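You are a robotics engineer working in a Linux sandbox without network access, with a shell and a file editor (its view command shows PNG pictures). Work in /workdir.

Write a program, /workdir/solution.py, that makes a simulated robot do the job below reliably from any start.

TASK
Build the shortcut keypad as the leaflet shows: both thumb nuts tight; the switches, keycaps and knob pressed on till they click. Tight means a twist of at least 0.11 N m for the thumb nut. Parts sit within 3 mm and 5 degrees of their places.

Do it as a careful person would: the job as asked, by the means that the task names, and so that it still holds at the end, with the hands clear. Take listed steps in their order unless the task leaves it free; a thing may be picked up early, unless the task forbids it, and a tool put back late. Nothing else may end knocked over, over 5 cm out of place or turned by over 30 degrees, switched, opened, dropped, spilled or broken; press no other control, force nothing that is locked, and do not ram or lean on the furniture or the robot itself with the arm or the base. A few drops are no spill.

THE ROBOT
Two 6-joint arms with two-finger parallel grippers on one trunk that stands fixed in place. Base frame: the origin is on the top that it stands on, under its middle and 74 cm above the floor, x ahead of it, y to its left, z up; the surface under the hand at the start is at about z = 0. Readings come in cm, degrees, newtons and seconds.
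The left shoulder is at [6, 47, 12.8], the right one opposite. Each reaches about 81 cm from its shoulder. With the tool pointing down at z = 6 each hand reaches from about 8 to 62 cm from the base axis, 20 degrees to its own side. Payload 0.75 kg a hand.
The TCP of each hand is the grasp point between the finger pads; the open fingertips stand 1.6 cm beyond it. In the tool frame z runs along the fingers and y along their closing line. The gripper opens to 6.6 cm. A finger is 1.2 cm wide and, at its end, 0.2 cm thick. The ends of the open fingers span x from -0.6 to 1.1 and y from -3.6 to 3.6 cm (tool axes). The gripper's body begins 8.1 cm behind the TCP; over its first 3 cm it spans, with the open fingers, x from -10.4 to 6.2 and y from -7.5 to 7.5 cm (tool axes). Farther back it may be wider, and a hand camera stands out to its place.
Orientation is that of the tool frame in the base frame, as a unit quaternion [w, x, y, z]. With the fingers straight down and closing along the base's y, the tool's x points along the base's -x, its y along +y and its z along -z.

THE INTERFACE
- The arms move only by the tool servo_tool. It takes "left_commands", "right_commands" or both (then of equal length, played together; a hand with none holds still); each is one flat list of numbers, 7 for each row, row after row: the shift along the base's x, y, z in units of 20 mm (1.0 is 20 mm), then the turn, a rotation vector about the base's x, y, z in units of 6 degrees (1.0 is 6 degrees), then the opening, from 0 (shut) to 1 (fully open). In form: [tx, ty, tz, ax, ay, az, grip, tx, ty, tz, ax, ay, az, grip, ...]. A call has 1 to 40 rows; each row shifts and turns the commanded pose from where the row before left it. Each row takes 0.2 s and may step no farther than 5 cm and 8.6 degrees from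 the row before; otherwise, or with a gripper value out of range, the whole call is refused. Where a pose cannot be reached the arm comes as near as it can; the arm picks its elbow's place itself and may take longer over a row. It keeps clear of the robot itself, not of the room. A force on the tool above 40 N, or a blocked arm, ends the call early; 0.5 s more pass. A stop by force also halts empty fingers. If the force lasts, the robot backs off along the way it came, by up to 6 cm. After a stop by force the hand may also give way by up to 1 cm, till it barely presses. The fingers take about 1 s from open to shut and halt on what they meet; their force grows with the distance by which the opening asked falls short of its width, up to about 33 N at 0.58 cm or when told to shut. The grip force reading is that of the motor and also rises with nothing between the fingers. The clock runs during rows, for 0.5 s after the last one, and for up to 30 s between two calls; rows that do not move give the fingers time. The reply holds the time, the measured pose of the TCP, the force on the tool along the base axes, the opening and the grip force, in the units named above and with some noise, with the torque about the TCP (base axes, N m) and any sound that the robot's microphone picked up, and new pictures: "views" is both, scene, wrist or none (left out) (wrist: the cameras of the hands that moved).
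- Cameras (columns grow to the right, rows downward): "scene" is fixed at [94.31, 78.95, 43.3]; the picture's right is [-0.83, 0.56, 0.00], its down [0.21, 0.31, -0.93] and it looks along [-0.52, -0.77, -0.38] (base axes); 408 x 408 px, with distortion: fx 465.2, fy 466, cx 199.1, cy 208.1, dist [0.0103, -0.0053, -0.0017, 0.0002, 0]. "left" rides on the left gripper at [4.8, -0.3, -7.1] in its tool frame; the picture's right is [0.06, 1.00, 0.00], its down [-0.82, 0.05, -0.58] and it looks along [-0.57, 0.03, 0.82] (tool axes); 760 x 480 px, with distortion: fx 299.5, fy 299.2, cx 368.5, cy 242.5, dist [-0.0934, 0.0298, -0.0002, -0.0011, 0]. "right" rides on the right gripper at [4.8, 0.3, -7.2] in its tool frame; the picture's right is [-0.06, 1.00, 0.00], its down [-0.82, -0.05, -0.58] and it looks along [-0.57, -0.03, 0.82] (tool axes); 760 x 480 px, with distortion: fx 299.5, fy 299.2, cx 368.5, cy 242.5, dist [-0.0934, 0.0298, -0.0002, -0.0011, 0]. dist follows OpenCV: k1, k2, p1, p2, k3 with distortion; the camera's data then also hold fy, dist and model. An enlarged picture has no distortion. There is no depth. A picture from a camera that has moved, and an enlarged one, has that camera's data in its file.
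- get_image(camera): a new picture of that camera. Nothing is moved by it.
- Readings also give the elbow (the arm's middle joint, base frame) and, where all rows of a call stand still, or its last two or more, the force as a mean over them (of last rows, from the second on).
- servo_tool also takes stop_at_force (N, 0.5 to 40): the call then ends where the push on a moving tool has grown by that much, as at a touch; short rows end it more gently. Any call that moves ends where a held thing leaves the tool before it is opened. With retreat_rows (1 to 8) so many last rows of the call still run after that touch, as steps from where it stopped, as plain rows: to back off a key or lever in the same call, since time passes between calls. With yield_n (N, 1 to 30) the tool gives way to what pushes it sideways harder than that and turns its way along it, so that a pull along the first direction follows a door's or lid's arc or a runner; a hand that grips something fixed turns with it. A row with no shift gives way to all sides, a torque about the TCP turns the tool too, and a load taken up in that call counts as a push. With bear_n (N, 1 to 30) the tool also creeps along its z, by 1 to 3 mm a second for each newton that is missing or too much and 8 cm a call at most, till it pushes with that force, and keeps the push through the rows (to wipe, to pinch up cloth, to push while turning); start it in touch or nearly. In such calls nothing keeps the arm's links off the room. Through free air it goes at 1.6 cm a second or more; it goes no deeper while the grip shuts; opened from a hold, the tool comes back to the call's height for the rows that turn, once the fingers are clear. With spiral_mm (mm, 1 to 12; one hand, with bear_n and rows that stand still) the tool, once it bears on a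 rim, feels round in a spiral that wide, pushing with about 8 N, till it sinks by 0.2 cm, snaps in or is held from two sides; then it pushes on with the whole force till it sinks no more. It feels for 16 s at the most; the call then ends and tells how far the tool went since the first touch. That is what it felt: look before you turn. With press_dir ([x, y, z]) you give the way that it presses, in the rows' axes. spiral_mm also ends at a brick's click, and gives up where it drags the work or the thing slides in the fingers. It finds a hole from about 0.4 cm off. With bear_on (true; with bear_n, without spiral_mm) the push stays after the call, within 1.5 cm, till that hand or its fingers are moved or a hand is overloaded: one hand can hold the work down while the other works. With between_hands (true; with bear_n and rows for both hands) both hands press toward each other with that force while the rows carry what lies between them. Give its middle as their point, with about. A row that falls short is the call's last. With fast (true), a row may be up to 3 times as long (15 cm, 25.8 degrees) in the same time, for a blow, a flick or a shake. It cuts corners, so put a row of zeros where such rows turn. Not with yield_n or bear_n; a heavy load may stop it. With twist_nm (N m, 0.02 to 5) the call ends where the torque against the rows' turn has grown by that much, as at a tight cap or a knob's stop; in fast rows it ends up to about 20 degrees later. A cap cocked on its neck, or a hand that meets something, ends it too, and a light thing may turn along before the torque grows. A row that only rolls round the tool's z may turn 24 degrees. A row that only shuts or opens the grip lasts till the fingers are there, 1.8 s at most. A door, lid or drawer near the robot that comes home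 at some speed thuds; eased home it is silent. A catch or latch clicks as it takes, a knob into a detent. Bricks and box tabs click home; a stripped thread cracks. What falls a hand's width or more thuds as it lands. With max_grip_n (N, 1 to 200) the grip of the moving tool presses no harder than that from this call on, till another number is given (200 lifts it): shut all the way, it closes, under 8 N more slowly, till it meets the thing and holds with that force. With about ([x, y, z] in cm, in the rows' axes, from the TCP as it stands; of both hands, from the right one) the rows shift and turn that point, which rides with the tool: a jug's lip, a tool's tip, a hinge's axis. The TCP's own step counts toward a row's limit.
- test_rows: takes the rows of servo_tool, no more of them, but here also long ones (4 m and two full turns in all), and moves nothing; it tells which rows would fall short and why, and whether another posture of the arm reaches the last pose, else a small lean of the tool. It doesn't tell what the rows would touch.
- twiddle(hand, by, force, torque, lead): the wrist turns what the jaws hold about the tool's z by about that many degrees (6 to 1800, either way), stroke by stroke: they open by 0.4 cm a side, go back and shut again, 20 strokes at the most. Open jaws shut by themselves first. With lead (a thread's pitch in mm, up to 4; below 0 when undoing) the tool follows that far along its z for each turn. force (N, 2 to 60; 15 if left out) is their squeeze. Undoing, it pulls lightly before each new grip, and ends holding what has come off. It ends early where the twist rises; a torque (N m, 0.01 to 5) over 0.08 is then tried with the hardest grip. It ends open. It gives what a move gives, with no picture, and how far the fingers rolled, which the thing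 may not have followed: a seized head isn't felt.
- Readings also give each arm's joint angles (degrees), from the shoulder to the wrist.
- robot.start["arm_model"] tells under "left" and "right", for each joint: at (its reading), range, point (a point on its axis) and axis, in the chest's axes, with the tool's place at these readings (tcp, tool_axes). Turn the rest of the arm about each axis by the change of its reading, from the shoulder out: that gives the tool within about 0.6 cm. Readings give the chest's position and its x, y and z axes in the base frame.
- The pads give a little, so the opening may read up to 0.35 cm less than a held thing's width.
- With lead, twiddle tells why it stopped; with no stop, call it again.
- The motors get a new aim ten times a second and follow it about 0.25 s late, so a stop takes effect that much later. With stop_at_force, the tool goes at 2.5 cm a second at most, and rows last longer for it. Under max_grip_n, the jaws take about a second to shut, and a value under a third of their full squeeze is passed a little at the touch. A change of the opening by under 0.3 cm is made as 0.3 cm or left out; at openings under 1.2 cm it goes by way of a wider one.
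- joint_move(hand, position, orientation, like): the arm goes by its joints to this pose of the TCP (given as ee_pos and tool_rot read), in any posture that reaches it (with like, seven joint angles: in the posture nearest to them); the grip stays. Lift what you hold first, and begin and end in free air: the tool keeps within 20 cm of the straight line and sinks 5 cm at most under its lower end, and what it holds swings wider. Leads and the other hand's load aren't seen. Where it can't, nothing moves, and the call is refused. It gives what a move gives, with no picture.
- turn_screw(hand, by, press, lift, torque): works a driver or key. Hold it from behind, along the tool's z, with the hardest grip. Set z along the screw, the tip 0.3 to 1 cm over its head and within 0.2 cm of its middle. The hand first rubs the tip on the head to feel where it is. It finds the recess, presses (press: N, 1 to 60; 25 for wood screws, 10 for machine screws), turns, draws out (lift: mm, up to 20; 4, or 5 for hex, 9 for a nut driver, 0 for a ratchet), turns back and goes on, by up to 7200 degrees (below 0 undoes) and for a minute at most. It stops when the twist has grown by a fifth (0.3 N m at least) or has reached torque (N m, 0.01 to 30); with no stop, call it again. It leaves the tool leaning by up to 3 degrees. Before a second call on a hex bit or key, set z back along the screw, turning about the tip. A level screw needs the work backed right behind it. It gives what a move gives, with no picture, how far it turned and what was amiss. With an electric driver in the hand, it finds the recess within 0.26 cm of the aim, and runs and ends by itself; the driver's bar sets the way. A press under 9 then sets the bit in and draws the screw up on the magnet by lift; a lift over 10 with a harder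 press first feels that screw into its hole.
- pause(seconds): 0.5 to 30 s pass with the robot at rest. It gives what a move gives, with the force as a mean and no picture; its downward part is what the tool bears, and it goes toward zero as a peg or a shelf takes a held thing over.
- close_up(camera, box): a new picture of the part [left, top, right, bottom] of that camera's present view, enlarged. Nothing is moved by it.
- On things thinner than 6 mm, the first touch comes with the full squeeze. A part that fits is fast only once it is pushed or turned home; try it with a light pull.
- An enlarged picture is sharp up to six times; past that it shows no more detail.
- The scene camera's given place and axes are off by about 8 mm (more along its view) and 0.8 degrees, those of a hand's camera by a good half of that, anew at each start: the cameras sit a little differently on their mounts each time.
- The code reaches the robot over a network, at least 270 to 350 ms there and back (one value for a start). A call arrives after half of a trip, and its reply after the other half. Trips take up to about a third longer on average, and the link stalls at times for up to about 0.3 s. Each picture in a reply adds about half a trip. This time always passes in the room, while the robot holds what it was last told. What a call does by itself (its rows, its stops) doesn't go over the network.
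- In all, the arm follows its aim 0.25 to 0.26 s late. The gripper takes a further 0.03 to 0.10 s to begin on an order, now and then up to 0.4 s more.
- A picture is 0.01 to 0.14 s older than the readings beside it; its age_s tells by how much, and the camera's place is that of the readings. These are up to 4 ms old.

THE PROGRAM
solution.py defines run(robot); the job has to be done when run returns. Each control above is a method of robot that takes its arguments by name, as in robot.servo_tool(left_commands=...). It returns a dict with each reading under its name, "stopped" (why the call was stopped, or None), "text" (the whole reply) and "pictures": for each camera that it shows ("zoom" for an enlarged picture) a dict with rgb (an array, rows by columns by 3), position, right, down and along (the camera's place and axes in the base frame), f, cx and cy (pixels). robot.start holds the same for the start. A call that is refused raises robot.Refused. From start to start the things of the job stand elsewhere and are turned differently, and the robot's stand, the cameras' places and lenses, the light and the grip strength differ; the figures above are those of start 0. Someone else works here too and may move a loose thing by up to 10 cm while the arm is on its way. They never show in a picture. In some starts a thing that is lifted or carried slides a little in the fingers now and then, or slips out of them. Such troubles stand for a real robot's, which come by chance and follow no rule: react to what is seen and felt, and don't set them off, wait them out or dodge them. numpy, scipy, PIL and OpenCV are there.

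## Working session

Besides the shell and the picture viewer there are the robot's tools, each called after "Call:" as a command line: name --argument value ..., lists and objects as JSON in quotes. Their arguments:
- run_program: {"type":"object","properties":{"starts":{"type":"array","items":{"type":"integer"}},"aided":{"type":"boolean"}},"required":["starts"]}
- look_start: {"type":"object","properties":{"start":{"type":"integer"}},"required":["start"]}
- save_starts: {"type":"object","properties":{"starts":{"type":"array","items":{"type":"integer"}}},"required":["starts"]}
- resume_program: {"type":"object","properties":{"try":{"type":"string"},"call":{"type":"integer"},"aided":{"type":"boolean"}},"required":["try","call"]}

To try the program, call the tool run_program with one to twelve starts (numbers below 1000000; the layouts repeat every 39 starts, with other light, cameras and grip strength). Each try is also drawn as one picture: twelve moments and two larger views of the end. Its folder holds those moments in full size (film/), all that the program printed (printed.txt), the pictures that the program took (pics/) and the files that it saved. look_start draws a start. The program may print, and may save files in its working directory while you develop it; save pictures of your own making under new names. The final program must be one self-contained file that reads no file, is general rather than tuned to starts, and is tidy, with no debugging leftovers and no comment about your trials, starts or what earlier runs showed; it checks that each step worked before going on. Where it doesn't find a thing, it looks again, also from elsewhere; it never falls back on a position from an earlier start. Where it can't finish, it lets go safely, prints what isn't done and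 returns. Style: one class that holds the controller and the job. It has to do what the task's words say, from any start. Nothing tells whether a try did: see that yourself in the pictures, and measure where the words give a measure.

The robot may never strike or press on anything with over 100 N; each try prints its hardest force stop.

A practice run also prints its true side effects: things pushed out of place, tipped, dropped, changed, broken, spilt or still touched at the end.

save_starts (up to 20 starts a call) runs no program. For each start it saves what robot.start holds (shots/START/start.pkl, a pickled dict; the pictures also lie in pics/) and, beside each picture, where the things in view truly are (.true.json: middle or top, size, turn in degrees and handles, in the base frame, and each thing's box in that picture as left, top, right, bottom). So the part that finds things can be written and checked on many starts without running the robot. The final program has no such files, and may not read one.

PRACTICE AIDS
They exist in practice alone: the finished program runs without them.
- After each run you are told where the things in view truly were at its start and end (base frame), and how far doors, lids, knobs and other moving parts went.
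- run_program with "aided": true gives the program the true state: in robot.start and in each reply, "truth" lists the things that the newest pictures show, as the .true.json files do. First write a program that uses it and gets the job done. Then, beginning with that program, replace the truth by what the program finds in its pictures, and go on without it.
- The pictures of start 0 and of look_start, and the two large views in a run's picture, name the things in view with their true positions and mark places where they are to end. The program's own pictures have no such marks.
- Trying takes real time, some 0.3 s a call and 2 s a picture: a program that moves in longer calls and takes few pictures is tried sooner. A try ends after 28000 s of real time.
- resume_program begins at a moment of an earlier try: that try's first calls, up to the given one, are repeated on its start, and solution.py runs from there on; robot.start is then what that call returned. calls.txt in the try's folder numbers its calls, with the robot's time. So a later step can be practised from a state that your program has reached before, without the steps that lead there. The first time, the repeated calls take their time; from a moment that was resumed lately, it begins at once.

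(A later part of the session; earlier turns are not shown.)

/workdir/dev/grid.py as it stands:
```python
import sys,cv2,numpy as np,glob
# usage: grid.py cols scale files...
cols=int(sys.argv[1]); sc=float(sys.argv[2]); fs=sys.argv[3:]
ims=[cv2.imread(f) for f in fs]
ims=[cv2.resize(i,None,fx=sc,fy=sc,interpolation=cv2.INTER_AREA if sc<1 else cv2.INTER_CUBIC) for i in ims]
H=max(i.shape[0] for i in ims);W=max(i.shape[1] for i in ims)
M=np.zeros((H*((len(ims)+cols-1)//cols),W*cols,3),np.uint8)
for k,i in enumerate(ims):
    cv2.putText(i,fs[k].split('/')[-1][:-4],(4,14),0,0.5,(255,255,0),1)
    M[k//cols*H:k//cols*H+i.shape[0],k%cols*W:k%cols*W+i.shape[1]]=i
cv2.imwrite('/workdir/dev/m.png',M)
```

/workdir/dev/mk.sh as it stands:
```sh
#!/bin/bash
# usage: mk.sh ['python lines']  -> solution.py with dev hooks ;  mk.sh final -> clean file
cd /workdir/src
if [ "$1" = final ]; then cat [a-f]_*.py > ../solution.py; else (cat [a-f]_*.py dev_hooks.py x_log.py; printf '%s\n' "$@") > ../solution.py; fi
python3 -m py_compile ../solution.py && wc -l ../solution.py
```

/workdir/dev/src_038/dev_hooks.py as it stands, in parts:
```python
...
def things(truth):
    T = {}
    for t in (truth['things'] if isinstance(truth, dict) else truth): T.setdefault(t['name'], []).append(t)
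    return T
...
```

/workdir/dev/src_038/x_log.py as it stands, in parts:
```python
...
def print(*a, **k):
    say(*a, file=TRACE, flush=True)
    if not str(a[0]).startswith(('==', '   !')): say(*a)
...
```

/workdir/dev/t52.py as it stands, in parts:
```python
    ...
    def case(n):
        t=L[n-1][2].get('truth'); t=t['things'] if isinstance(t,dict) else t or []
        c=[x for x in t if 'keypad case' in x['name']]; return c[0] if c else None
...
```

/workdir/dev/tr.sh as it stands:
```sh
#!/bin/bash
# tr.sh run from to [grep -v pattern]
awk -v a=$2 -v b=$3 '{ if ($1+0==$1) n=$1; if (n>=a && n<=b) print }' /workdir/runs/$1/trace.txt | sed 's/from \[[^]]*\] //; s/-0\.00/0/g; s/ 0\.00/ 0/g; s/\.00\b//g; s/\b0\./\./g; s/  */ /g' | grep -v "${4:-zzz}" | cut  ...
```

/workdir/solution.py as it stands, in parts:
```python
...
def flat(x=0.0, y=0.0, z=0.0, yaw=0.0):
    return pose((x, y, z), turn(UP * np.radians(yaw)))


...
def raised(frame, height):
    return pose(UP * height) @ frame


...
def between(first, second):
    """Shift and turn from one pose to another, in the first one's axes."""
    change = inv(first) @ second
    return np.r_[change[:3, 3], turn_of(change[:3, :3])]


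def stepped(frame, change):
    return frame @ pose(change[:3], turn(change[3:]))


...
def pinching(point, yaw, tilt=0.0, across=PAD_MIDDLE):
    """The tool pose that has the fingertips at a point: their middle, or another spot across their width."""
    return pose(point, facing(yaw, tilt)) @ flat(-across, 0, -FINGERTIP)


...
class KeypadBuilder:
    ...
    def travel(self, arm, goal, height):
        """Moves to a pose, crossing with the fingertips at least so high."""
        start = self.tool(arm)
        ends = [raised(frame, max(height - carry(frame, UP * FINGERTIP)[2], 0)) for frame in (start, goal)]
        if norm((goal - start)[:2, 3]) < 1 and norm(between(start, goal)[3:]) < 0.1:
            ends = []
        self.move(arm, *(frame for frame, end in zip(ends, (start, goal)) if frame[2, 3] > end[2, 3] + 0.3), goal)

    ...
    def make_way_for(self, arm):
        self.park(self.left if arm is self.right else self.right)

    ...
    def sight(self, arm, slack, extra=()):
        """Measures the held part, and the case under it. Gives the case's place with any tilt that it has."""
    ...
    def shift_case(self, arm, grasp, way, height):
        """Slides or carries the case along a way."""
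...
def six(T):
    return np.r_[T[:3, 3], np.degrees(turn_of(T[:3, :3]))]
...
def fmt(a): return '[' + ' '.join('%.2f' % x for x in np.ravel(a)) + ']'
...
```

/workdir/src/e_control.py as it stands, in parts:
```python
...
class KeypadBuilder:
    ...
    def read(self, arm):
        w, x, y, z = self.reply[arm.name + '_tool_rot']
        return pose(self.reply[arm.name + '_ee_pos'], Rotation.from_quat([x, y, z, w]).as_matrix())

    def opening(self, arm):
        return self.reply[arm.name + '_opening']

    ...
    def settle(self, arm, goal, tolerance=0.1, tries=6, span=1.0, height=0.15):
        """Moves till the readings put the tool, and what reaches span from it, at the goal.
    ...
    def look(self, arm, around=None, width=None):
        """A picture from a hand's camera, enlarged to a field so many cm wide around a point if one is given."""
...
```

View /workdir/dev/m.png

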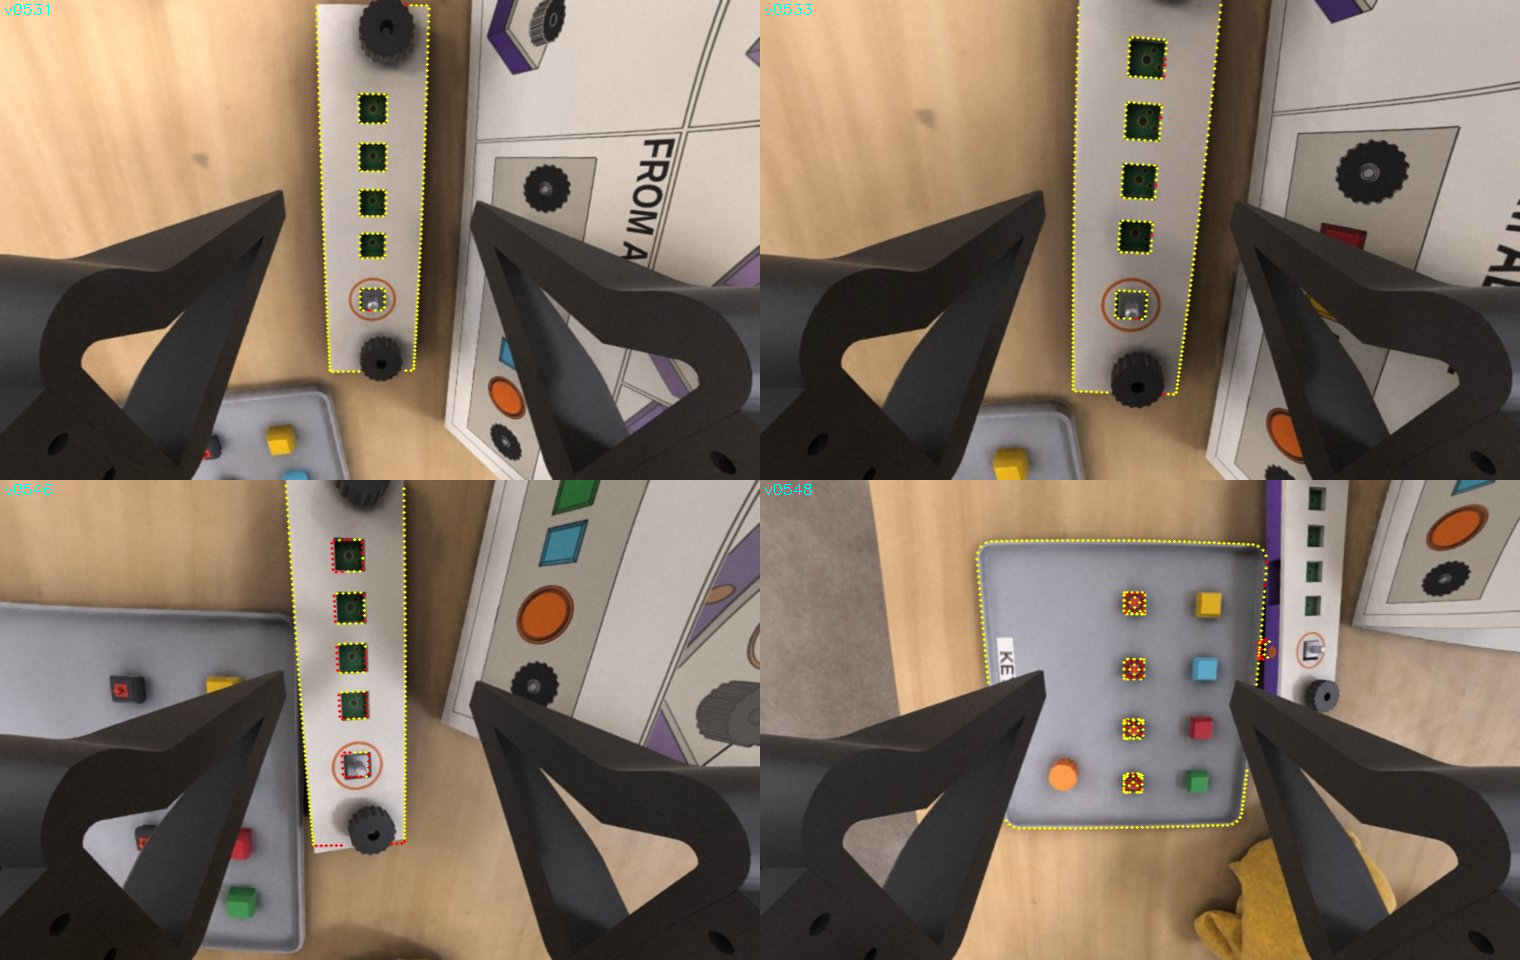

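Call:
save_starts --starts '[136,130,139]'

```text
shots/136: start.pkl, pics/000_scene.true.json, pics/000_right.true.json, pics/000_left.true.json
shots/130: start.pkl, pics/000_scene.true.json, pics/000_right.true.json, pics/000_left.true.json
shots/139: start.pkl, pics/000_scene.true.json, pics/000_right.true.json, pics/000_left.true.json
```

```bash
cd /workdir; python3 - <<'E'
import json,glob
for s in (136,130,139):
    seen={}
    for f in glob.glob(f'shots/{s}/pics/*.true.json'):
        d=json.load(open(f))
        L = d if isinstance(d,list) else d.get('things',d)
        for t in L:
            n=t.get('name')
            if any(k in n for k in ('leaflet','tray','case')): seen[n]={k:v for k,v in t.items() if k not in('box','name')}
    print(s)
    for n,t in seen.items(): print('  ',n,str(t)[:220])
E
W=190 dev/tr.sh 040_start130 396 432 'zzz' | head -60;  grep -n "find_leaflet\|find_large" runs/040_start130/trace.txt | cut -c1-200
```

```text
136
   keypad case {'centre': [51.7, -7.3, 1.6], 'size': [20.4, 5.4, 3.2], 'yaw': 75.0, 'tilt': 0, 'foot_top_z': [0.0, 3.2]}
   leaflet {'centre': [21.4, -8.7, 13.3], 'size': [42.0, 19.3, 26.5], 'yaw': 86.0, 'tilt': 0, 'foot_top_z': [0.0, 26.5]}
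130
   keypad case {'centre': [50.0, -7.3, 1.6], 'size': [20.4, 5.4, 3.2], 'yaw': 68.0, 'tilt': 0, 'foot_top_z': [0.0, 3.2]}
   leaflet {'centre': [21.4, -5.1, 13.3], 'size': [42.0, 19.3, 26.5], 'yaw': 75.0, 'tilt': 0, 'foot_top_z': [0.0, 26.5]}
139
   keypad case {'centre': [51.1, -6.3, 1.6], 'size': [20.4, 5.4, 3.2], 'yaw': 83.0, 'tilt': 0, 'foot_top_z': [0.0, 3.2]}
   leaflet {'centre': [17.7, -8.3, 13.3], 'size': [42.0, 19.3, 26.5], 'yaw': 96.0, 'tilt': 0, 'foot_top_z': [0.0, 26.5]}
 396 807.0 > roll 15 15.1 [35.63 -12.14 4.51 -1.36 .70 155.14] twist .076 F [-7.6, -8.9, 4.4] op 2.38 {(8.6, .5): np.float64(2168.7999999999993), (-8.6, .5): np.float64(2124.5)}
 397 808.2 > roll 15 14.9 [35.65 -12.12 4.51 -1.53 .66 140.16] twist .110 F [-6.8, -9.0, 5.3] op 2.38 {(8.6, .5): np.float64(2168.7999999999993), (-8.6, .5): np.float64(2139.6)}
 398 809.4 > roll 15 14.6 [35.67 -12.10 4.50 -1.59 .53 125.76] twist .199 F [-7.9, -9.5, 4.3] op 2.38 {(8.6, .5): np.float64(2168.7999999999993), (-8.6, .5): np.float64(2154.5)}
 399 810.5 > roll 4 4.0 [35.67 -12.09 4.50 -1.57 .62 121.77] twist .287 F [-4.2, -4.5, 4.7] op 2.38 {(8.6, .5): np.float64(2168.7999999999993), (-8.6, .5): np.float64(2169.1)}
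 401 814.4 > mv r [35.67 -12.11 8.21 -1.83 .81 120.68] err [-.01 .01 .05 .11 .20 .15] F [-5.3, -4.3, -2.8] sp 8.0
 402 814.4 . fit case+plate+jaws [38.43 -4.12 .03 -.05 -.11 75.07] share .66 n 89 
 402 814.4 . level [38.41 -4.11 0 0 0 75.07] twist [-2.38 -1.56 -1.73] lift -.08
 403 814.4 . fit nut [35.68 -12.24 2.28 .06 0 75.07] share .98 n 155 
 403 814.4 is_seated right nut [-8.60 .50 0 0 0 0] 2.30 -> True
== state 403 before switch 5 t 814.4
 403 814.4 bring_case 3
 403 814.4 shift_case left [.86 0 2.09 0 20 0] (60, 4, 4) 3.50
 404 825.5 > mv r [42.33 -36 16.60 0 0 0] err [-.09 -.02 .35 .22 -.70 .12] F [4.9, 1.5, 2.9] sp 14.5
 405 830.8 > mv l [38.63 -3.28 10.09 -19.33 5.15 75.07] err [-.19 .17 -.18 .44 .26 -.15] F [-10.3, 11.4, -3.5] sp 1.4
 406 830.8 . fit case+plate+jaws [37.81 -3.92 .01 .22 .03 76.56] share 1 n 242 
 406 830.8 . level [37.81 -3.96 0 0 0 76.56] twist [-2.08 .48 .33] lift .39
 407 833.9 > mv l [38.01 -3.13 6.09 -19.45 4.65 76.56] err [.02 -.08 -.38 .19 0 .16] F [.9, -.7, -1.0] sp 3.0
 408 833.9 . fit case+plate+jaws [37.75 -3.95 .02 -.12 -.04 76.23] share .93 n 257 
 408 833.9 . level [37.75 -3.94 0 0 0 76.23] twist [-2.05 .61 .33] lift .38
 409 836.6 > st l [37.95 -3.10 4.29 -19.43 4.76 76.23] True (-.7 1.1 -.2 -.2) F [-1.6, 2.0, -.6] sp 3.4
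 410 838.9 > st l [37.95 -3.10 2.09 -19.43 4.76 76.23] True (.4 1.1 -1.8 -.0) F [1.1, -.9, -.9] sp 3.0
 411 840.5 clasp case 5.3 F [2.2, -2.8, .3]
 413 845.1 > st l [37.98 -2.99 5.42 -19.11 4.86 76.25] True (-1.6 1.8 -12.8 -.1) (1.0 .4 -3.1 .2) F [7.6, -10.5, -2.7] sp 3.2
 414 847.4 > mv l [40.04 -1.26 5.42 -19.02 5.22 75.19] err [-.08 .07 -.17 .29 .15 0] F [-2.8, 4.6, -5.5] sp 3.1 load z 3.33
 415 849.9 > mv l [39.36 2.03 5.42 -19.02 5.22 75.19] err [.04 .01 .08 .03 -.22 -.25] F [5.8, -6.1, -3.6] sp 5.7 load z 3.58
 416 852.5 > mv l [39.64 5.05 5.42 -19.02 5.22 75.19] err [.10 .04 .19 -.05 -.22 -.09] F [.4, -.2, -4.3] sp 5.0 load z 3.69
 417 854.7 > mv l [40.41 7.95 5.42 -19.02 5.22 75.19] err [.01 -.02 .19 -.14 -.29 -.25] F [1.6, -2.1, -2.7] sp 5.0 load z 3.69
 418 857.2 > mv l [41.17 10.85 5.42 -19.02 5.22 75.19] err [.15 -.11 .24 -.12 -.20 .14] F [-1.2, 1.1, -5.0] sp 5.0 load z 3.74
 419 859.7 > mv l [41.94 13.75 5.42 -19.02 5.22 75.19] err [.10 .05 .05 -.15 -.23 -.12] F [3.4, -2.6, -2.0] sp 5.9 load z 3.55
 420 862.1 > mv l [43.68 16.40 5.42 -19.02 5.22 75.19] err [-.09 -.12 -.35 .25 .41 -.02] F [5.9, -4.5, -3.7] sp 9.8 load z 3.15
 421 864.8 > mv l [46.24 18.75 5.42 -15.58 12.10 52.69] err [.03 -.12 -.01 .18 -.10 -.19] F [7.9, -4.2, -2.2] sp 8.1 load z 3.49
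 422 867.4 > mv l [45.55 20.78 5.42 -9.76 17.14 30.19] err [0 .03 .02 .10 0 -.04] F [-2.7, 1.3, -5.2] sp 7.2 load z 3.52
 423 870.1 > mv l [44.73 22.74 5.42 -2.46 19.57 7.69] err [.04 -.07 -.01 -.05 -.04 .22] F [6.2, -2.6, -4.8] sp 6.9 load z 3.49
 424 872.5 > mv l [43.55 23.96 5.42 .12 19.72 .19] err [.09 .04 .15 -.10 -.19 .14] F [1.9, -1.7, -4.3] sp 8.1 load z 3.65
 425 874.9 > mv l [41.30 21.69 5.42 -4.99 19.08 15.19] err [-.07 -.01 .16 0 .09 -.13] F [-3.7, 2.9, -6.3] sp 10.0 load z 3.66
 426 877.6 > mv l [39.10 18.80 5.42 2.69 19.54 -7.31] err [.09 .01 0 -.20 -.11 .24] F [5.0, -2.2, -4.0] sp 6.4 load z 3.50
 427 879.9 > mv l [37.65 19.18 5.42 2.69 19.54 -7.31] err [0 .05 .06 -.06 -.10 .21] F [-1.2, .9, -5.4] sp 5.3 load z 3.56
 428 881.9 > mv l [36.20 19.57 5.42 2.69 19.54 -7.31] err [.02 .05 .04 -.04 .05 .09] F [-.7, .6, -4.4] sp 4.8 load z 3.54
 429 884.2 > mv l [34.75 19.95 5.42 2.69 19.54 -7.31] err [0 .03 .04 -.17 -.04 -.11] F [.3, .7, -5.0] sp 3.6 load z 3.54
 430 886.5 > mv l [33.56 21.30 5.42 2.69 19.54 -7.31] err [-.02 -.08 .07 -.17 -.04 -.11] F [-.3, .8, -4.7] sp 3.9 load z 3.57
 431 888.8 > mv l [32.11 21.68 5.42 2.69 19.54 -7.31] err [.03 -.05 .18 .01 -.16 .10] F [2.3, -.7, -3.8] sp 3.5 load z 3.68
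 432 891.0 > mv l [30.67 22.19 5.42 .12 19.72 .19] err [.03 -.04 .07 -.04 -.23 .09] F [.9, .2, -5.0] sp 4.1 load z 3.57
11:   3   11.8   find_large right tray .. ([53.00 -35.50 0.00 -0.00 -0.00 72.00],[50.00 -26.50 0.00 -0.00 -0.00 90.00]) -90.00 -> [53.65 -35.35 0.00 -0.00 -0.00 74.67]
24:   8   28.6   find_large left tray .. ([53.00 16.50 0.00 -0.00 -0.00 84.00],[50.00 26.50 0.00 -0.00 -0.00 90.00]) 90.00 -> [51.79 18.07 0.00 -0.00 -0.00 85.58]
48:  12   41.6   find_leaflet -> [35.86 12.28 0.00 -0.00 -0.00 75.18]
58:  15   50.9   find_large right case .. ([50.00 -8.00 0.00 -0.00 -0.00 66.00],[52.66 -8.64 0.00 -0.00 -0.00 90.00]) 70.00 -> [50.17 -7.53 0.00 -0.00 -0.00 67.63]
```

```bash
cd /workdir; cat src/dev_hooks.py | head -60; sed -n 536,548p runs/040_start136/calls.txt | cut -c1-220; python3 - <<'E'
import pickle
L=pickle.load(open('/workdir/runs/040_start136/log.pkl','rb'))
print(type(L),len(L), type(L[540]))
for i in range(535,546):
    e=L[i]; r=e[-1] if isinstance(e,(list,tuple)) else e
    print(i+1, {k:r.get(k) for k in ('t','left_ee_pos','left_opening','left_finger_force','left_contact_force','left_moment','heard','stopped')})
E
```

```text
# ================= development only
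import pickle, time, os, copy, traceback
np.set_printoptions(precision=2, suppress=True, linewidth=220)
LOG = []
STATES = {}
VIEWS = []
def draw(v, *fits, scale=1):
    im = cv2.resize((v.rgb[..., ::-1] * 255).astype(np.uint8), None, fx=scale, fy=scale, interpolation=cv2.INTER_CUBIC)
    for f in fits:
        s = f.samples
        if s is None: continue
        for p, g in zip(s.at, s.good):
            cv2.circle(im, tuple((((p + .5) * scale - .5) * 16).round().astype(int)), 14, (0, 255, 255) if g else (0, 0, 255), -1, cv2.LINE_AA, 4)
    return im
def shot(v, tag, *fits):
    n = len(LOG)
    cv2.imwrite(f'v{n:03d}_{tag}.jpg', draw(v, *fits), [1, 92])
    d = {k: x for k, x in vars(v).items() if k not in ('rgb', 'hsv', 'maps', 'arm')}
    d.update(rgb=cv2.imencode('.png', (v.rgb * 255).round().astype(np.uint8))[1], arm=copy.deepcopy(v.arm), fits=[(f.pose, getattr(f, 'place', None)) for f in fits])
    pickle.dump(d, open(f'v{n:03d}_{tag}.pkl', 'wb'))
def load_view(path):
    d = pickle.load(open(path, 'rb')); v = Record(**d); v.rgb = cv2.imdecode(d['rgb'], 1).astype(np.float32) / 255
    v.hsv = cv2.cvtColor(v.rgb, cv2.COLOR_RGB2HSV); v.maps = {}
    return v
def six(T):
    return np.r_[T[:3, 3], np.degrees(turn_of(T[:3, :3]))]
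def xyzt(T):
    return np.r_[T[:3, 3], -np.degrees(righting(T[:3, 2] * np.sign(T[2, 2])))[:2], yaw_of(T if T[2, 2] > 0 else T @ pose(rotation=DOWN))]
def dsix(A, B):
    return np.r_[B[:3, 3] - A[:3, 3], np.degrees(turn_of(B[:3, :3] @ A[:3, :3].T))]
class Spy:
    def __init__(s, robot): s.r = robot; s.start = robot.start; s.Refused = robot.Refused; s.truth = robot.start.get('truth')
    def __getattr__(s, name):
        def f(**k):
            r = getattr(s.r, name)(**k)
            LOG.append((name, k, {a: b for a, b in r.items() if a != 'pictures'}))
            if r.get('truth') and r.get('pictures'): s.truth = r['truth']
            if name not in ('get_image', 'close_up'):
                extra = {a: b for a, b in r.items() if not a.startswith(('left_', 'right_', 'chest')) and a not in ('t', 'text', 'pictures', 'truth', 'stopped', 'stops so far') and 'mean force' not in a and 'joints allow' not in a}
                if extra or r['stopped']: print('   !', len(LOG), name, r['t'], r['stopped'], extra)
            return r
        return f
def things(truth):
    T = {}
    for t in (truth['things'] if isinstance(truth, dict) else truth): T.setdefault(t['name'], []).append(t)
    return T
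def save_state(b, tag=''):
    print('== state', len(LOG), tag, 't', b.reply['t'])
    pickle.dump((len(LOG), {k: ({a: c for a, c in v.items() if a != 'pictures'} if k == 'reply' else v) for k, v in vars(b).items() if k not in ("robot", "probes", "survey", "mount")}), open(f'state{len(LOG):03d}.pkl', 'wb'))
def load_state(robot, path):
    b = KeypadBuilder.__new__(KeypadBuilder); n, d = pickle.load(open(path, 'rb')); b.stage = None; b.upset, b.vacant, b.mirages = set(), [], []; vars(b).update(d); b.robot = robot
    LOG.extend([None] * n)
    return b
def run(robot):
    try: experiment(Spy(robot))
    except Exception: traceback.print_exc(file=__import__('sys').stdout)
    pickle.dump(LOG, open('log.pkl', 'wb'))
536 1004.5 s servo_tool
537 1006.5 s servo_tool
538 1008.7 s servo_tool
539 1011.1 s servo_tool
540 1013.3 s servo_tool
541 1015.7 s servo_tool
542 1018.1 s servo_tool
543 1020.1 s servo_tool
544 1022.4 s servo_tool
545 1025.0 s servo_tool
546 1025.2 s get_image
547 1031.0 s servo_tool
548 1031.3 s get_image
<class 'list'> 1205 <class 'tuple'>
536 {'t': 1004.5, 'left_ee_pos': [37.1, -4.35, 1.86], 'left_opening': 5.21, 'left_finger_force': 25.7, 'left_contact_force': [-5.7, 7.1, 0.6], 'left_moment': [-0.13, -0.25, 0.05], 'heard': None, 'stopped': None}
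537 {'t': 1006.5, 'left_ee_pos': [36.8, -4.52, 1.87], 'left_opening': 5.21, 'left_finger_force': 26.2, 'left_contact_force': [0.3, -0.2, -0.9], 'left_moment': [-0.04, 0.03, 0.01], 'heard': None, 'stopped': None}
538 {'t': 1008.7, 'left_ee_pos': [36.69, -1.66, 1.86], 'left_opening': 5.21, 'left_finger_force': 25.8, 'left_contact_force': [-1.3, 0.0, -0.8], 'left_moment': [-0.3, -0.18, 0.05], 'heard': None, 'stopped': None}
539 {'t': 1011.1, 'left_ee_pos': [37.05, 1.48, 1.88], 'left_opening': 5.21, 'left_finger_force': 25.5, 'left_contact_force': [2.3, -3.8, 0.1], 'left_moment': [0.03, -0.04, -0.08], 'heard': None, 'stopped': None}
540 {'t': 1013.3, 'left_ee_pos': [37.47, 4.41, 1.92], 'left_opening': 5.21, 'left_finger_force': 25.8, 'left_contact_force': [0.6, -0.8, -1.9], 'left_moment': [-0.02, -0.12, 0.03], 'heard': None, 'stopped': None}
541 {'t': 1015.7, 'left_ee_pos': [37.06, 7.35, 2.0], 'left_opening': 5.21, 'left_finger_force': 26.8, 'left_contact_force': [5.5, -6.2, -2.0], 'left_moment': [0.24, 0.15, -0.14], 'heard': None, 'stopped': None}
542 {'t': 1018.1, 'left_ee_pos': [36.93, 10.57, 2.36], 'left_opening': 5.21, 'left_finger_force': 26.0, 'left_contact_force': [-1.4, 1.9, -4.4], 'left_moment': [-0.14, -0.14, 0.1], 'heard': None, 'stopped': None}
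543 {'t': 1020.1, 'left_ee_pos': [36.91, 10.51, 1.91], 'left_opening': 5.21, 'left_finger_force': 26.0, 'left_contact_force': [1.5, 2.7, 9.8], 'left_moment': [0.19, 0.46, -0.19], 'heard': None, 'stopped': None}
544 {'t': 1022.4, 'left_ee_pos': [36.86, 10.45, 1.94], 'left_opening': 6.54, 'left_finger_force': 0.0, 'left_contact_force': [1.7, -3.0, 2.3], 'left_moment': [0.17, 0.18, -0.1], 'heard': None, 'stopped': None}
545 {'t': 1025.0, 'left_ee_pos': [36.97, 10.54, 8.63], 'left_opening': 6.56, 'left_finger_force': 0.0, 'left_contact_force': [-1.7, 0.8, -0.8], 'left_moment': [0.08, 0.01, -0.05], 'heard': None, 'stopped': None}
546 {'t': None, 'left_ee_pos': None, 'left_opening': None, 'left_finger_force': None, 'left_contact_force': None, 'left_moment': None, 'heard': None, 'stopped': None}
```

```bash
cd /workdir; cp solution.py dev/solution_040.py; python3 - <<'E'
import pickle, numpy as np
L=pickle.load(open('/workdir/runs/040_start136/log.pkl','rb'))
np.set_printoptions(precision=2,suppress=True,linewidth=200)
for i in (542,543,544):
    print(i+1); print(np.reshape(L[i][1]['left_commands'],(-1,7))*[2,2,2,6,6,6,6.6])
calls=[L[543][1],L[544][1]]
open('/workdir/solution.py','w').write('''
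CALLS=%r
def show(robot, tag):
    r = robot.get_image(camera='left')
    T = r['truth']['things'] if isinstance(r['truth'], dict) else r['truth']
    print(tag, [(t['name'], t['centre'], t['yaw'], t['tilt']) for t in T if any(k in t['name'] for k in ('case', 'tray', 'leaflet', 'plate'))])
    robot.get_image(camera='scene')
def run(robot):
    print({k: robot.start[k] for k in ('t', 'left_ee_pos', 'left_opening', 'left_contact_force')})
    show(robot, 'held')
    for c in CALLS:
        r = robot.servo_tool(**c); print({k: r.get(k) for k in ('t', 'left_ee_pos', 'left_opening', 'left_contact_force', 'heard')})
        show(robot, 'after')
''' % calls)
E
```

```text
543
[[-0.28  0.21 -1.24  0.96  1.    0.07  0.  ]
 [-0.05 -0.06 -0.35 -0.01  0.06 -0.16  0.  ]
 [-0.02 -0.02 -0.12 -0.    0.02 -0.06  0.  ]
 [ 0.    0.    0.    0.    0.    0.    0.  ]
 [ 0.    0.    0.    0.    0.    0.    0.  ]
 [ 0.    0.    0.    0.    0.    0.    0.  ]]
544
[[0.   0.   0.   0.   0.   0.   6.58]
 [0.   0.   0.   0.   0.   0.   6.58]]
545
[[ 0.58 -0.36  3.04 -2.05 -2.24  0.21  6.58]
 [-0.05  0.05  1.09  0.   -0.    0.    6.58]
 [-0.07  0.07  1.54  0.   -0.    0.    6.58]
 [-0.07  0.07  1.54  0.   -0.    0.    6.58]
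 [-0.05  0.05  1.09  0.   -0.    0.    6.58]
 [-0.02  0.02  0.38  0.   -0.    0.    6.58]
 [ 0.    0.    0.    0.    0.    0.    6.58]
 [ 0.    0.    0.    0.    0.    0.    6.58]
 [-0.12  0.08 -1.25  0.88  1.03 -0.    6.58]]
```

Call:
resume_program --try "040_start136" --call 543 --aided true

```text
start 136: the program ran to its end; ended at 1028 s after 8 calls; force stops 0; side effects: none; picture: runs/042_start136/film.png
truly, at the start (base frame, cm): keypad case middle [51.7, -7.3, 1.6], turned 75.0 degrees; brass weight middle [59.8, -35.3, 0.9], turned 77.0 degrees; keypad board middle [54.0, -34.0, 2.0], turned 77.0 degrees; switch plate middle [47.0, -32.3, 1.5], turned 77.0 degrees; thumb nut middle [57.1, 11.9, 1.1], turned 92.0 degrees; thumb nut middle [56.8, 18.4, 1.1], turned 92.0 degrees; key switch middle [51.1, 11.2, 1.2], turned 92.0 degrees; key switch middle [50.9, 16.2, 1.2], turned 92.0 degrees; key switch middle [50.7, 21.2, 1.2], turned 92.0 degrees; key switch middle [50.4, 26.2, 1.2], turned 92.0 degrees; red keycap middle [44.9, 20.9, 1.0], turned 92.0 degrees; yellow keycap middle [45.3, 10.9, 1.0], turned 92.0 degrees; green keycap middle [44.7, 25.9, 1.0], turned 92.0 degrees; blue keycap middle [45.1, 15.9, 1.0], turned 92.0 degrees; volume knob middle [56.5, 25.4, 1.3], turned 92.0 degrees; leaflet middle [21.4, -8.7, 13.3], turned 86.0 degrees
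truly, at the end (base frame, cm): keypad case middle [37.8, 8.8, 1.6], turned 95.0 degrees; keypad board middle [37.8, 8.8, 2.3], turned 95.0 degrees; switch plate middle [37.8, 8.9, 2.0], turned 96.0 degrees; thumb nut middle [38.1, 0.2, 3.0], turned 62.0 degrees; thumb nut middle [36.5, 17.4, 3.0], turned 78.0 degrees; key switch middle [51.1, 11.2, 1.2], turned 92.0 degrees; key switch middle [50.9, 16.2, 1.2], turned 92.0 degrees; key switch middle [50.7, 21.2, 1.2], turned 92.0 degrees; key switch middle [50.4, 26.1, 1.2], turned 92.0 degrees; red keycap middle [44.9, 20.9, 1.0], turned 92.0 degrees; yellow keycap middle [45.3, 10.9, 1.0], turned 92.0 degrees; green keycap middle [44.7, 25.9, 1.0], turned 92.0 degrees; blue keycap middle [45.1, 15.9, 1.0], turned 92.0 degrees; volume knob middle [56.5, 25.4, 1.3], turned 92.0 degrees; keypad switch tray middle [51.6, 18.7, 0.6], turned 92.0 degrees; keypad board tray middle [53.2, -33.8, 0.7], turned 77.0 degrees
{'t': 1020.1, 'left_ee_pos': [36.91, 10.52, 1.93], 'left_opening': 5.21, 'left_contact_force': [1.2, 2.5, 9.2]}
held [('keypad case', [36.9, 8.9, 1.6], 93.0, 0), ('switch plate', [36.9, 8.9, 2.0], 93.0, 0), ('keypad switch tray', [51.6, 18.7, 0.6], 92.0, 0)]
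{'t': 1023.2, 'left_ee_pos': [36.86, 10.45, 1.94], 'left_opening': 6.53, 'left_contact_force': [2.0, -2.1, 1.3], 'heard': None}
after [('keypad case', [37.5, 8.8, 1.6], 93.0, 0), ('switch plate', [37.5, 8.9, 2.0], 93.0, 0), ('keypad switch tray', [51.6, 18.7, 0.6], 92.0, 0)]
{'t': 1026.7, 'left_ee_pos': [36.96, 10.56, 8.66], 'left_opening': 6.55, 'left_contact_force': [-0.4, 0.5, -0.3], 'heard': None}
after [('keypad case', [37.8, 8.8, 1.6], 95.0, 0), ('switch plate', [37.8, 8.9, 2.0], 96.0, 0), ('keypad switch tray', [51.6, 18.7, 0.6], 92.0, 0)]
```

```bash
cd /workdir/dev; ls ../runs/042_start136/pics | head -20; python3 grid.py 2 1 $(ls ../runs/042_start136/pics/*left.png | tail -3); grep -n "def pinching" -A12 ../src/a_geometry.py; grep -n "FINGERTIP\|PAD_MIDDLE\|ROLL_AXIS" ../src/a_geometry.py | head
```

```text
599_left.json
599_left.png
600_scene.json
600_scene.png
602_left.json
602_left.png
603_scene.json
603_scene.png
605_left.json
605_left.png
606_scene.json
606_scene.png
85:def pinching(point, yaw, tilt=0.0, across=PAD_MIDDLE):
86-    """The tool pose that has the fingertips at a point: their middle, or another spot across their width."""
87-    return pose(point, facing(yaw, tilt)) @ flat(-across, 0, -FINGERTIP)
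88-
89-
90-def levelled(frame, z):
91-    return flat(*frame[:2, 3], z, yaw_of(frame))
92-
93-
94-# ---------------------------------------------------------------- the arm
95-
96-UPPER_ARM, FOREARM, HAND_LENGTH = np.array([5.955, 0, 30]), 30.0, 19.97
97-FULL_OPENING = 6.6
18:FINGERTIP, PAD_MIDDLE, ROLL_AXIS = 1.6, 0.33, 0.08
85:def pinching(point, yaw, tilt=0.0, across=PAD_MIDDLE):
87:    return pose(point, facing(yaw, tilt)) @ flat(-across, 0, -FINGERTIP)
```

View /workdir/dev/m.png

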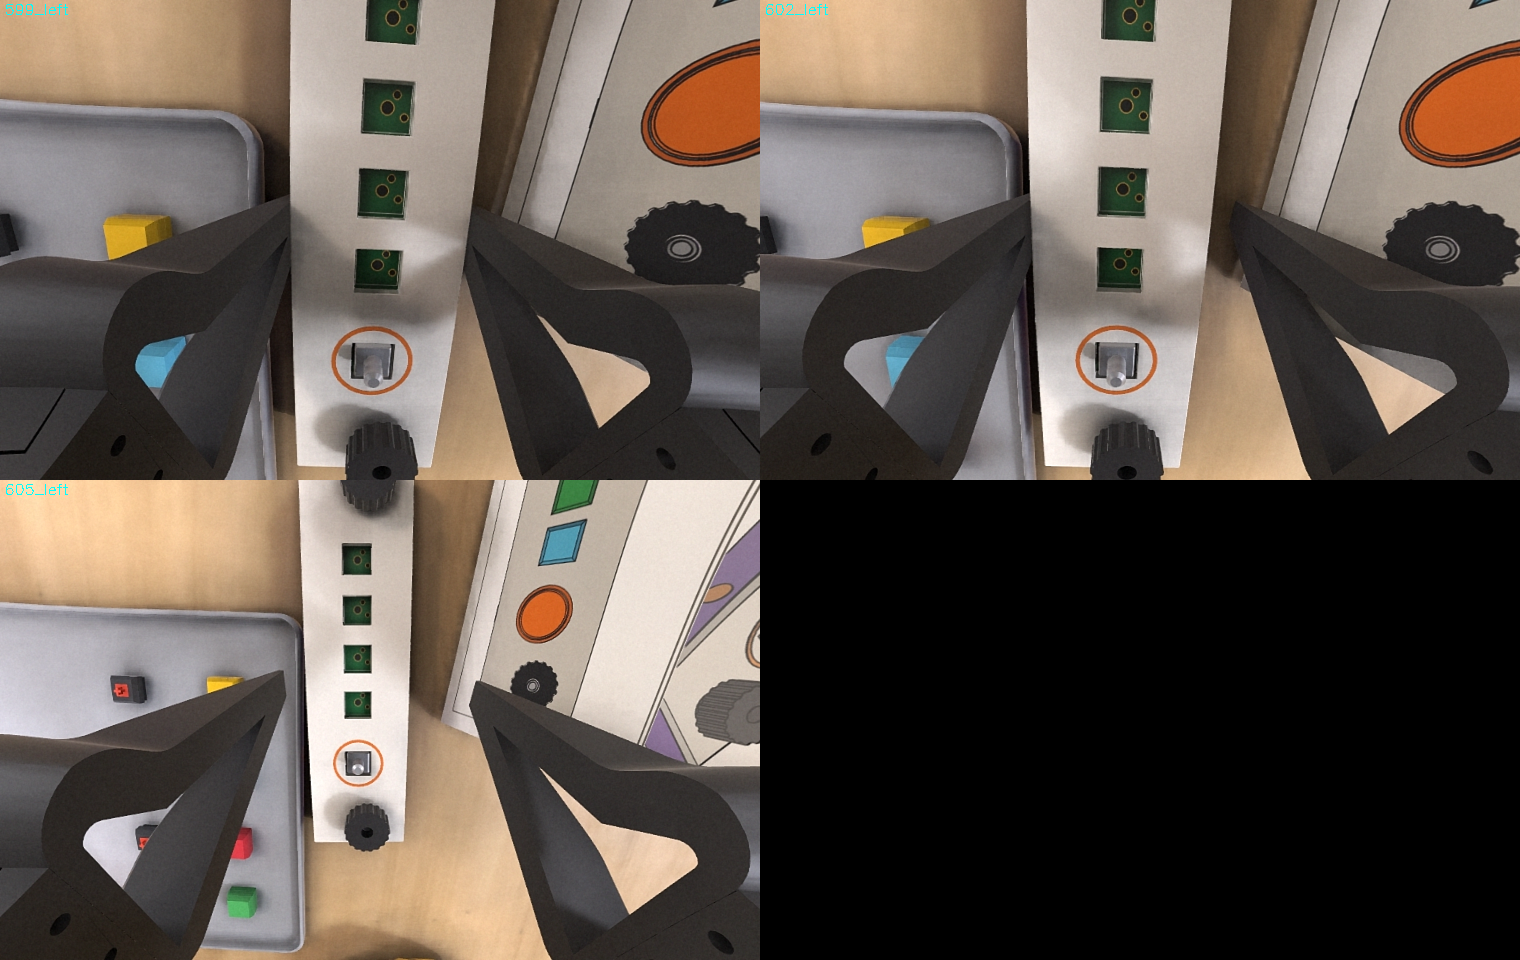

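```bash
cd /workdir; cat > dev/t90.py <<'E'
import re,glob,sys,numpy as np
num=lambda s:[float(x) for x in s.split()]
rows=[]
for f in sorted(sum([glob.glob(f'/workdir/runs/{r}_start*/trace.txt') for r in sys.argv[1:]],[])):
    L=open(f).read().split('\n')
    for i,l in enumerate(L):
        m=re.search(r'shift_case (\w+) \[([^\]]*)\] \(.*\) ([\d.]+)',l)
        if not m: continue
        g=num(m[2]); j=i+1
        while j<len(L) and 'release' not in L[j] and 'shift_case' not in L[j]: j+=1
        if j>=len(L) or 'release' not in L[j]: continue
        mv=re.search(r'mv . \[([^\]]*)\] err \[([^\]]*)\] F \[([^\]]*)\]',L[j-1])
        if not mv: continue
        t=np.array(num(mv[1]))+np.array(num(mv[2])); F=[float(x) for x in mv[3].split(',')]
        k=next((k for k in range(j,min(j+6,len(L))) if 'fit case' in L[k]),None)
        if k is None: continue
        c=num(re.search(r'\[([^\]]*)\]',L[k])[1]); sh=re.search(r'share ([\d.]+)',L[k])[1]
        yaw=t[5]-g[5]; a=np.radians(yaw); d=np.array(c[:2])-t[:2]
        loc=np.array([np.cos(a)*d[0]+np.sin(a)*d[1]+g[0], -np.sin(a)*d[0]+np.cos(a)*d[1]])
        rows.append((abs(g[0])<1, f.split('/')[-2], m[1], g[0], m[3], F[2], loc.round(2), round((c[5]-yaw+180)%360-180,1), round(c[2],2), sh))
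for mid in (True,False):
    R=[r for r in rows if r[0]==mid]; y=np.abs([r[6][1] for r in R])
    print('middle' if mid else 'wall',len(R),'|dy| pct',np.percentile(y,[50,75,90,100]).round(2),'F',np.percentile([r[5] for r in R],[10,50,90]))
    for r in R:
        if abs(r[6][1])>.35 or abs(r[7])>1.5: print('  ',*r[1:])
E
python3 dev/t90.py 032 033 036 037 038 040; W=190 dev/tr.sh 040_start130 433 445 'zzz' | head -24
```

```text
middle 33 |dy| pct [0.1  0.4  0.61 1.33] F [-3.16  3.6   9.08]
   033_start29 left 0.86 0.30 -0.1 [-0.19 -1.11] 2.7 0.02 0.98
   033_start29 left 0.86 0.30 5.0 [-0.12 -0.41] 0.3 0.01 0.99
   036_start89 left 0.86 0.30 4.8 [-0.18 -1.33] 4.0 -0.05 0.98
   036_start99 left 0.86 0.30 4.8 [-0.04 -0.55] 1.5 0.08 1.00
   037_start59 left 0.86 3.50 2.6 [ 0.08 -0.38] 1.3 -0.17 0.99
   037_start82 left 0.86 3.50 3.6 [0.01 0.59] -0.5 -0.07 0.98
   038_start54 left 0.86 0.30 -3.2 [0.08 0.58] -2.2 -0.0 0.97
   038_start92 left 0.86 3.50 8.7 [0.05 0.36] -0.1 -0.12 0.99
   040_start131 left 0.86 3.50 8.8 [-0.02  0.4 ] -0.1 -0.12 0.99
   040_start134 left 0.86 0.30 4.0 [-0.04 -0.62] 0.6 0.02 1.00
   040_start136 left 0.86 0.30 9.8 [-0.24 -1.28] 4.3 0.36 0.74
wall 98 |dy| pct [0.06 0.1  0.13 0.42] F [-0.43  4.25 10.93]
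   036_start35 left 3.31 0.30 9.5 [0.09 0.42] 1.7 -0.03 1.00
 433 893.3 > mv l [29.73 24.51 5.42 .12 19.72 .19] err [-.01 .02 .07 -.25 -.38 -.11] F [.7, .5, -5.2] sp 5.9 load z 3.56
 434 895.8 > st l [29.73 24.51 2.12 .12 19.72 .19] True (-.1 -.2 .8 -.0) F [.3, .2, -4.2] sp 5.2
 435 897.8 > mv l [29.73 24.51 1.82 .12 19.72 .19] err [-.01 .01 .12 .04 -.04 .18] F [1.9, -1.3, 6.0] sp 5.1 load z .02
 435 897.8 release left 6
 437 902.0 > mv l [29.73 24.52 7.92 .09 19.68 .38] err [.06 -.12 .47 -.47 -.45 -.02] F [1.6, -.5, .4] sp 6.8
 438 902.0 . fit case+plate+jaws [28.83 24.51 .02 .36 -.21 .39] share .98 n 252 
 438 902.0 . level [28.80 24.46 0 0 0 .39] twist [-2.46 .51 .33] lift .36
 438 902.0 press_on switch -5.40
 438 902.0 find_part left switch
 439 911.6 > mv l [51.66 15.86 16.39 -20 0 90] err [.02 -.06 -.18 .04 .27 .02] F [-6.5, 3.8, -3.0] sp 3.0
 440 911.6 . fit tray [51.70 18.03 .03 -.19 .04 86] share 1 n 168 
 440 911.6 . level [51.71 18.08 0 0 0 86] twist [-2.28 .59 .33] lift .32
 440 911.6 . fit switch [50.75 15.65 .42 .01 .01 85.53] share 1 n 27 
 440 911.6 . fit switch [51.11 20.64 .43 .02 .02 86.65] share 1 n 34 
 440 911.6 . fit switch [50.39 10.66 .41 -.02 .03 86.15] share 1 n 33 
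 440 911.6 . fit switch [51.46 25.59 .45 .02 .02 85.94] share 1 n 32 
 440 911.6 . fit switch [40.30 25.53 .45 -.01 .04 82.48] share .55 n 19 
 440 911.6 . fit switch [40.20 23.21 .46 -.02 .01 85.76] share .33 n 11 
 440 911.6 . fit switch [46.47 20.99 .46 -.01 0 117.71] share .33 n 13 
 440 911.6 spot_part view switch [51.71 18.08 .45] 22 -> [51.12 20.64 .45 0 0 86.65]
 440 911.6 choose_grasp left switch [51.12 20.64 .45 0 0 86.65] ([23.40 24.42 1.82 0 0 .39],[23.40 24.42 6 0 0 .39]) -> ([51.12 20.64 .45 0 0 86.65],[.98 0 2.03 0 25 0])
 440 911.6 pick left switch [51.12 20.64 .45 0 0 86.65] [.98 0 2.03 0 25 0]
 441 915.5 > mv l [51.17 21.61 7.48 -24.96 1.46 86.65] err [-.05 -.19 -.48 .25 .56 -.18] F [7.8, -3.8, -.7] sp 8.9
 442 915.5 . fit tray [51.55 18.22 -.09 .15 .02 85.26] share .92 n 83 
```

```bash
cd /workdir; cat > /tmp/exp.py <<'E'
def build(b):
    arm = b.left
    b.make_way_for(arm); arm.grip = 1.0
    b.travel(arm, raised(b.case, 8) @ pinching((0, 0, .7), 0, 20), 8); b.sight(arm, 2.0)
    home = b.case.copy(); rng = np.random.default_rng(1)
    for k in range(30):
        pinch = (0.7, 1.0, 1.3)[k % 3]
        goal = home @ flat(rng.uniform(-1, 1), rng.uniform(-.6, 0))
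        mid = stepped(b.case, between(b.case, goal) / 2) @ flat(1.5)
        b.shift_case(arm, pinching((0, 0, pinch), 0, 20), np.array([b.case, mid, mid, mid, mid, goal]), 3.5 if k % 6 > 2 else 0.3)
        say(k, pinch, k % 6 > 2, fmt(six(inv(goal) @ b.case)[[0, 1, 5]]))
KeypadBuilder.build = build
E
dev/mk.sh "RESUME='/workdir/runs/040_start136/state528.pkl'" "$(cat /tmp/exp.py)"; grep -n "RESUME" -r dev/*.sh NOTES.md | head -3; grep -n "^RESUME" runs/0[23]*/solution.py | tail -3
```

```text
1845 ../solution.py
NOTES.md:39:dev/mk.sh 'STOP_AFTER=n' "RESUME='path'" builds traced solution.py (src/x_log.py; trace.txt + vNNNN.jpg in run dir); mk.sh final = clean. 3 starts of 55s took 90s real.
runs/027_start1/solution.py:1575:RESUME='/workdir/runs/026_start1/state109.pkl'
runs/028_start1/solution.py:1580:RESUME='/workdir/runs/027_start1/state209.pkl'
```

Call:
resume_program --try "040_start136" --call 528

```text
start 136: the program ran to its end; ended at 1811 s after 446 calls; force stops 0; side effects: none; picture: runs/043_start136/film.png
truly, at the start (base frame, cm): keypad case middle [51.7, -7.3, 1.6], turned 75.0 degrees; brass weight middle [59.8, -35.3, 0.9], turned 77.0 degrees; keypad board middle [54.0, -34.0, 2.0], turned 77.0 degrees; switch plate middle [47.0, -32.3, 1.5], turned 77.0 degrees; thumb nut middle [57.1, 11.9, 1.1], turned 92.0 degrees; thumb nut middle [56.8, 18.4, 1.1], turned 92.0 degrees; key switch middle [51.1, 11.2, 1.2], turned 92.0 degrees; key switch middle [50.9, 16.2, 1.2], turned 92.0 degrees; key switch middle [50.7, 21.2, 1.2], turned 92.0 degrees; key switch middle [50.4, 26.2, 1.2], turned 92.0 degrees; red keycap middle [44.9, 20.9, 1.0], turned 92.0 degrees; yellow keycap middle [45.3, 10.9, 1.0], turned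 92.0 degrees; green keycap middle [44.7, 25.9, 1.0], turned 92.0 degrees; blue keycap middle [45.1, 15.9, 1.0], turned 92.0 degrees; volume knob middle [56.5, 25.4, 1.3], turned 92.0 degrees; leaflet middle [21.4, -8.7, 13.3], turned 86.0 degrees
truly, at the end (base frame, cm): keypad case middle [37.3, -5.4, 1.6], turned 84.0 degrees; keypad board middle [37.3, -5.4, 2.3], turned 84.0 degrees; switch plate middle [37.3, -5.4, 2.0], turned 85.0 degrees; thumb nut middle [36.0, -13.9, 3.0], turned 52.0 degrees; thumb nut middle [37.7, 3.2, 3.0], turned 67.0 degrees; key switch middle [51.1, 11.2, 1.2], turned 92.0 degrees; key switch middle [50.9, 16.2, 1.2], turned 92.0 degrees; key switch middle [50.7, 21.2, 1.2], turned 92.0 degrees; key switch middle [50.4, 26.1, 1.2], turned 92.0 degrees; red keycap middle [44.9, 20.9, 1.0], turned 92.0 degrees; yellow keycap middle [45.3, 10.9, 1.0], turned 92.0 degrees; green keycap middle [44.7, 25.9, 1.0], turned 92.0 degrees; blue keycap middle [45.1, 15.9, 1.0], turned 92.0 degrees; volume knob middle [56.5, 25.4, 1.3], turned 92.0 degrees; leaflet middle [21.4, -8.7, 13.3], turned 86.0 degrees; keypad board tray middle [53.2, -33.8, 0.7], turned 77.0 degrees
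0 0.7 False [-0.05 -0.16 0.14]
1 1.0 False [0.01 -0.22 -0.08]
2 1.3 False [-0.12 0.09 0.13]
3 0.7 True [-0.11 -0.04 -0.11]
4 1.0 True [-0.18 -0.07 0.08]
5 1.3 True [-0.02 0.01 0.27]
6 0.7 False [0.09 -0.06 -0.09]
7 1.0 False [0.10 -0.46 -1.18]
8 1.3 False [-0.27 -0.06 0.33]
9 0.7 True [0.06 0.53 -3.09]
10 1.0 True [-0.01 0.02 0.00]
11 1.3 True [-0.08 -0.28 0.10]
12 0.7 False [0.05 -0.13 0.06]
13 1.0 False [-0.11 -0.39 -0.63]
14 1.3 False [0.15 -0.27 0.74]
15 0.7 True [-0.07 -0.02 0.35]
16 1.0 True [-0.18 -0.15 0.38]
17 1.3 True [-0.00 -0.14 -0.05]
18 0.7 False [-0.06 -0.01 0.13]
19 1.0 False [-0.16 -0.98 -1.69]
20 1.3 False [-0.01 -0.07 0.63]
21 0.7 True [-0.05 -0.09 0.14]
22 1.0 True [-0.09 -0.04 0.43]
23 1.3 True [-0.11 -0.11 0.22]
24 0.7 False [-0.15 -0.02 0.24]
25 1.0 False [-0.06 0.02 -0.25]
26 1.3 False [-0.04 -0.04 -0.19]
27 0.7 True [-0.10 -0.21 -0.21]
28 1.0 True [0.11 -0.19 -0.12]
29 1.3 True [-0.07 -0.09 -0.20]
mounted 5 cpu 15
```

```bash
cd /workdir; cat > /tmp/exp.py <<'E'
def build(b):
    arm = b.left
    b.make_way_for(arm); arm.grip = 1.0
    b.travel(arm, raised(b.case, 8) @ pinching((0, 0, .7), 0, 20), 8); b.sight(arm, 2.0)
    home = b.case.copy(); rng = np.random.default_rng(2); settle = b.settle; note = []
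    def peek(arm, goal, *a, **k):
        if arm.load and a[:2] == (0.3, 2):
            b.look(arm); t = things(b.robot.truth)['keypad case'][0]; note[:] = [t['tilt'], t['foot_top_z'], b.opening(arm)]
        return settle(arm, goal, *a, **k)
    b.settle = peek
    for k in range(60):
        x, pinch = ((0, 1.3), (0, 1.55), (2.2, .7))[k % 3]
        goal = home @ flat(rng.uniform(-1, 1), rng.uniform(-.6, 0))
        mid = stepped(b.case, between(b.case, goal) / 2) @ flat(2.5)
        b.shift_case(arm, pinching((x, 0, pinch), 0, 20), np.array([b.case, mid, mid, mid, mid, goal]), 3.5)
        RES.setdefault((x, pinch), []).append((*six(inv(goal) @ b.case)[[1, 5]], note[0], note[1][0], note[2]))
    for key, rows in RES.items(): say(key); say(np.array(rows).T)
RES = {}
KeypadBuilder.build = build
E
dev/mk.sh "RESUME='/workdir/runs/040_start136/state528.pkl'" "$(cat /tmp/exp.py)"
```

```text
1852 ../solution.py
```

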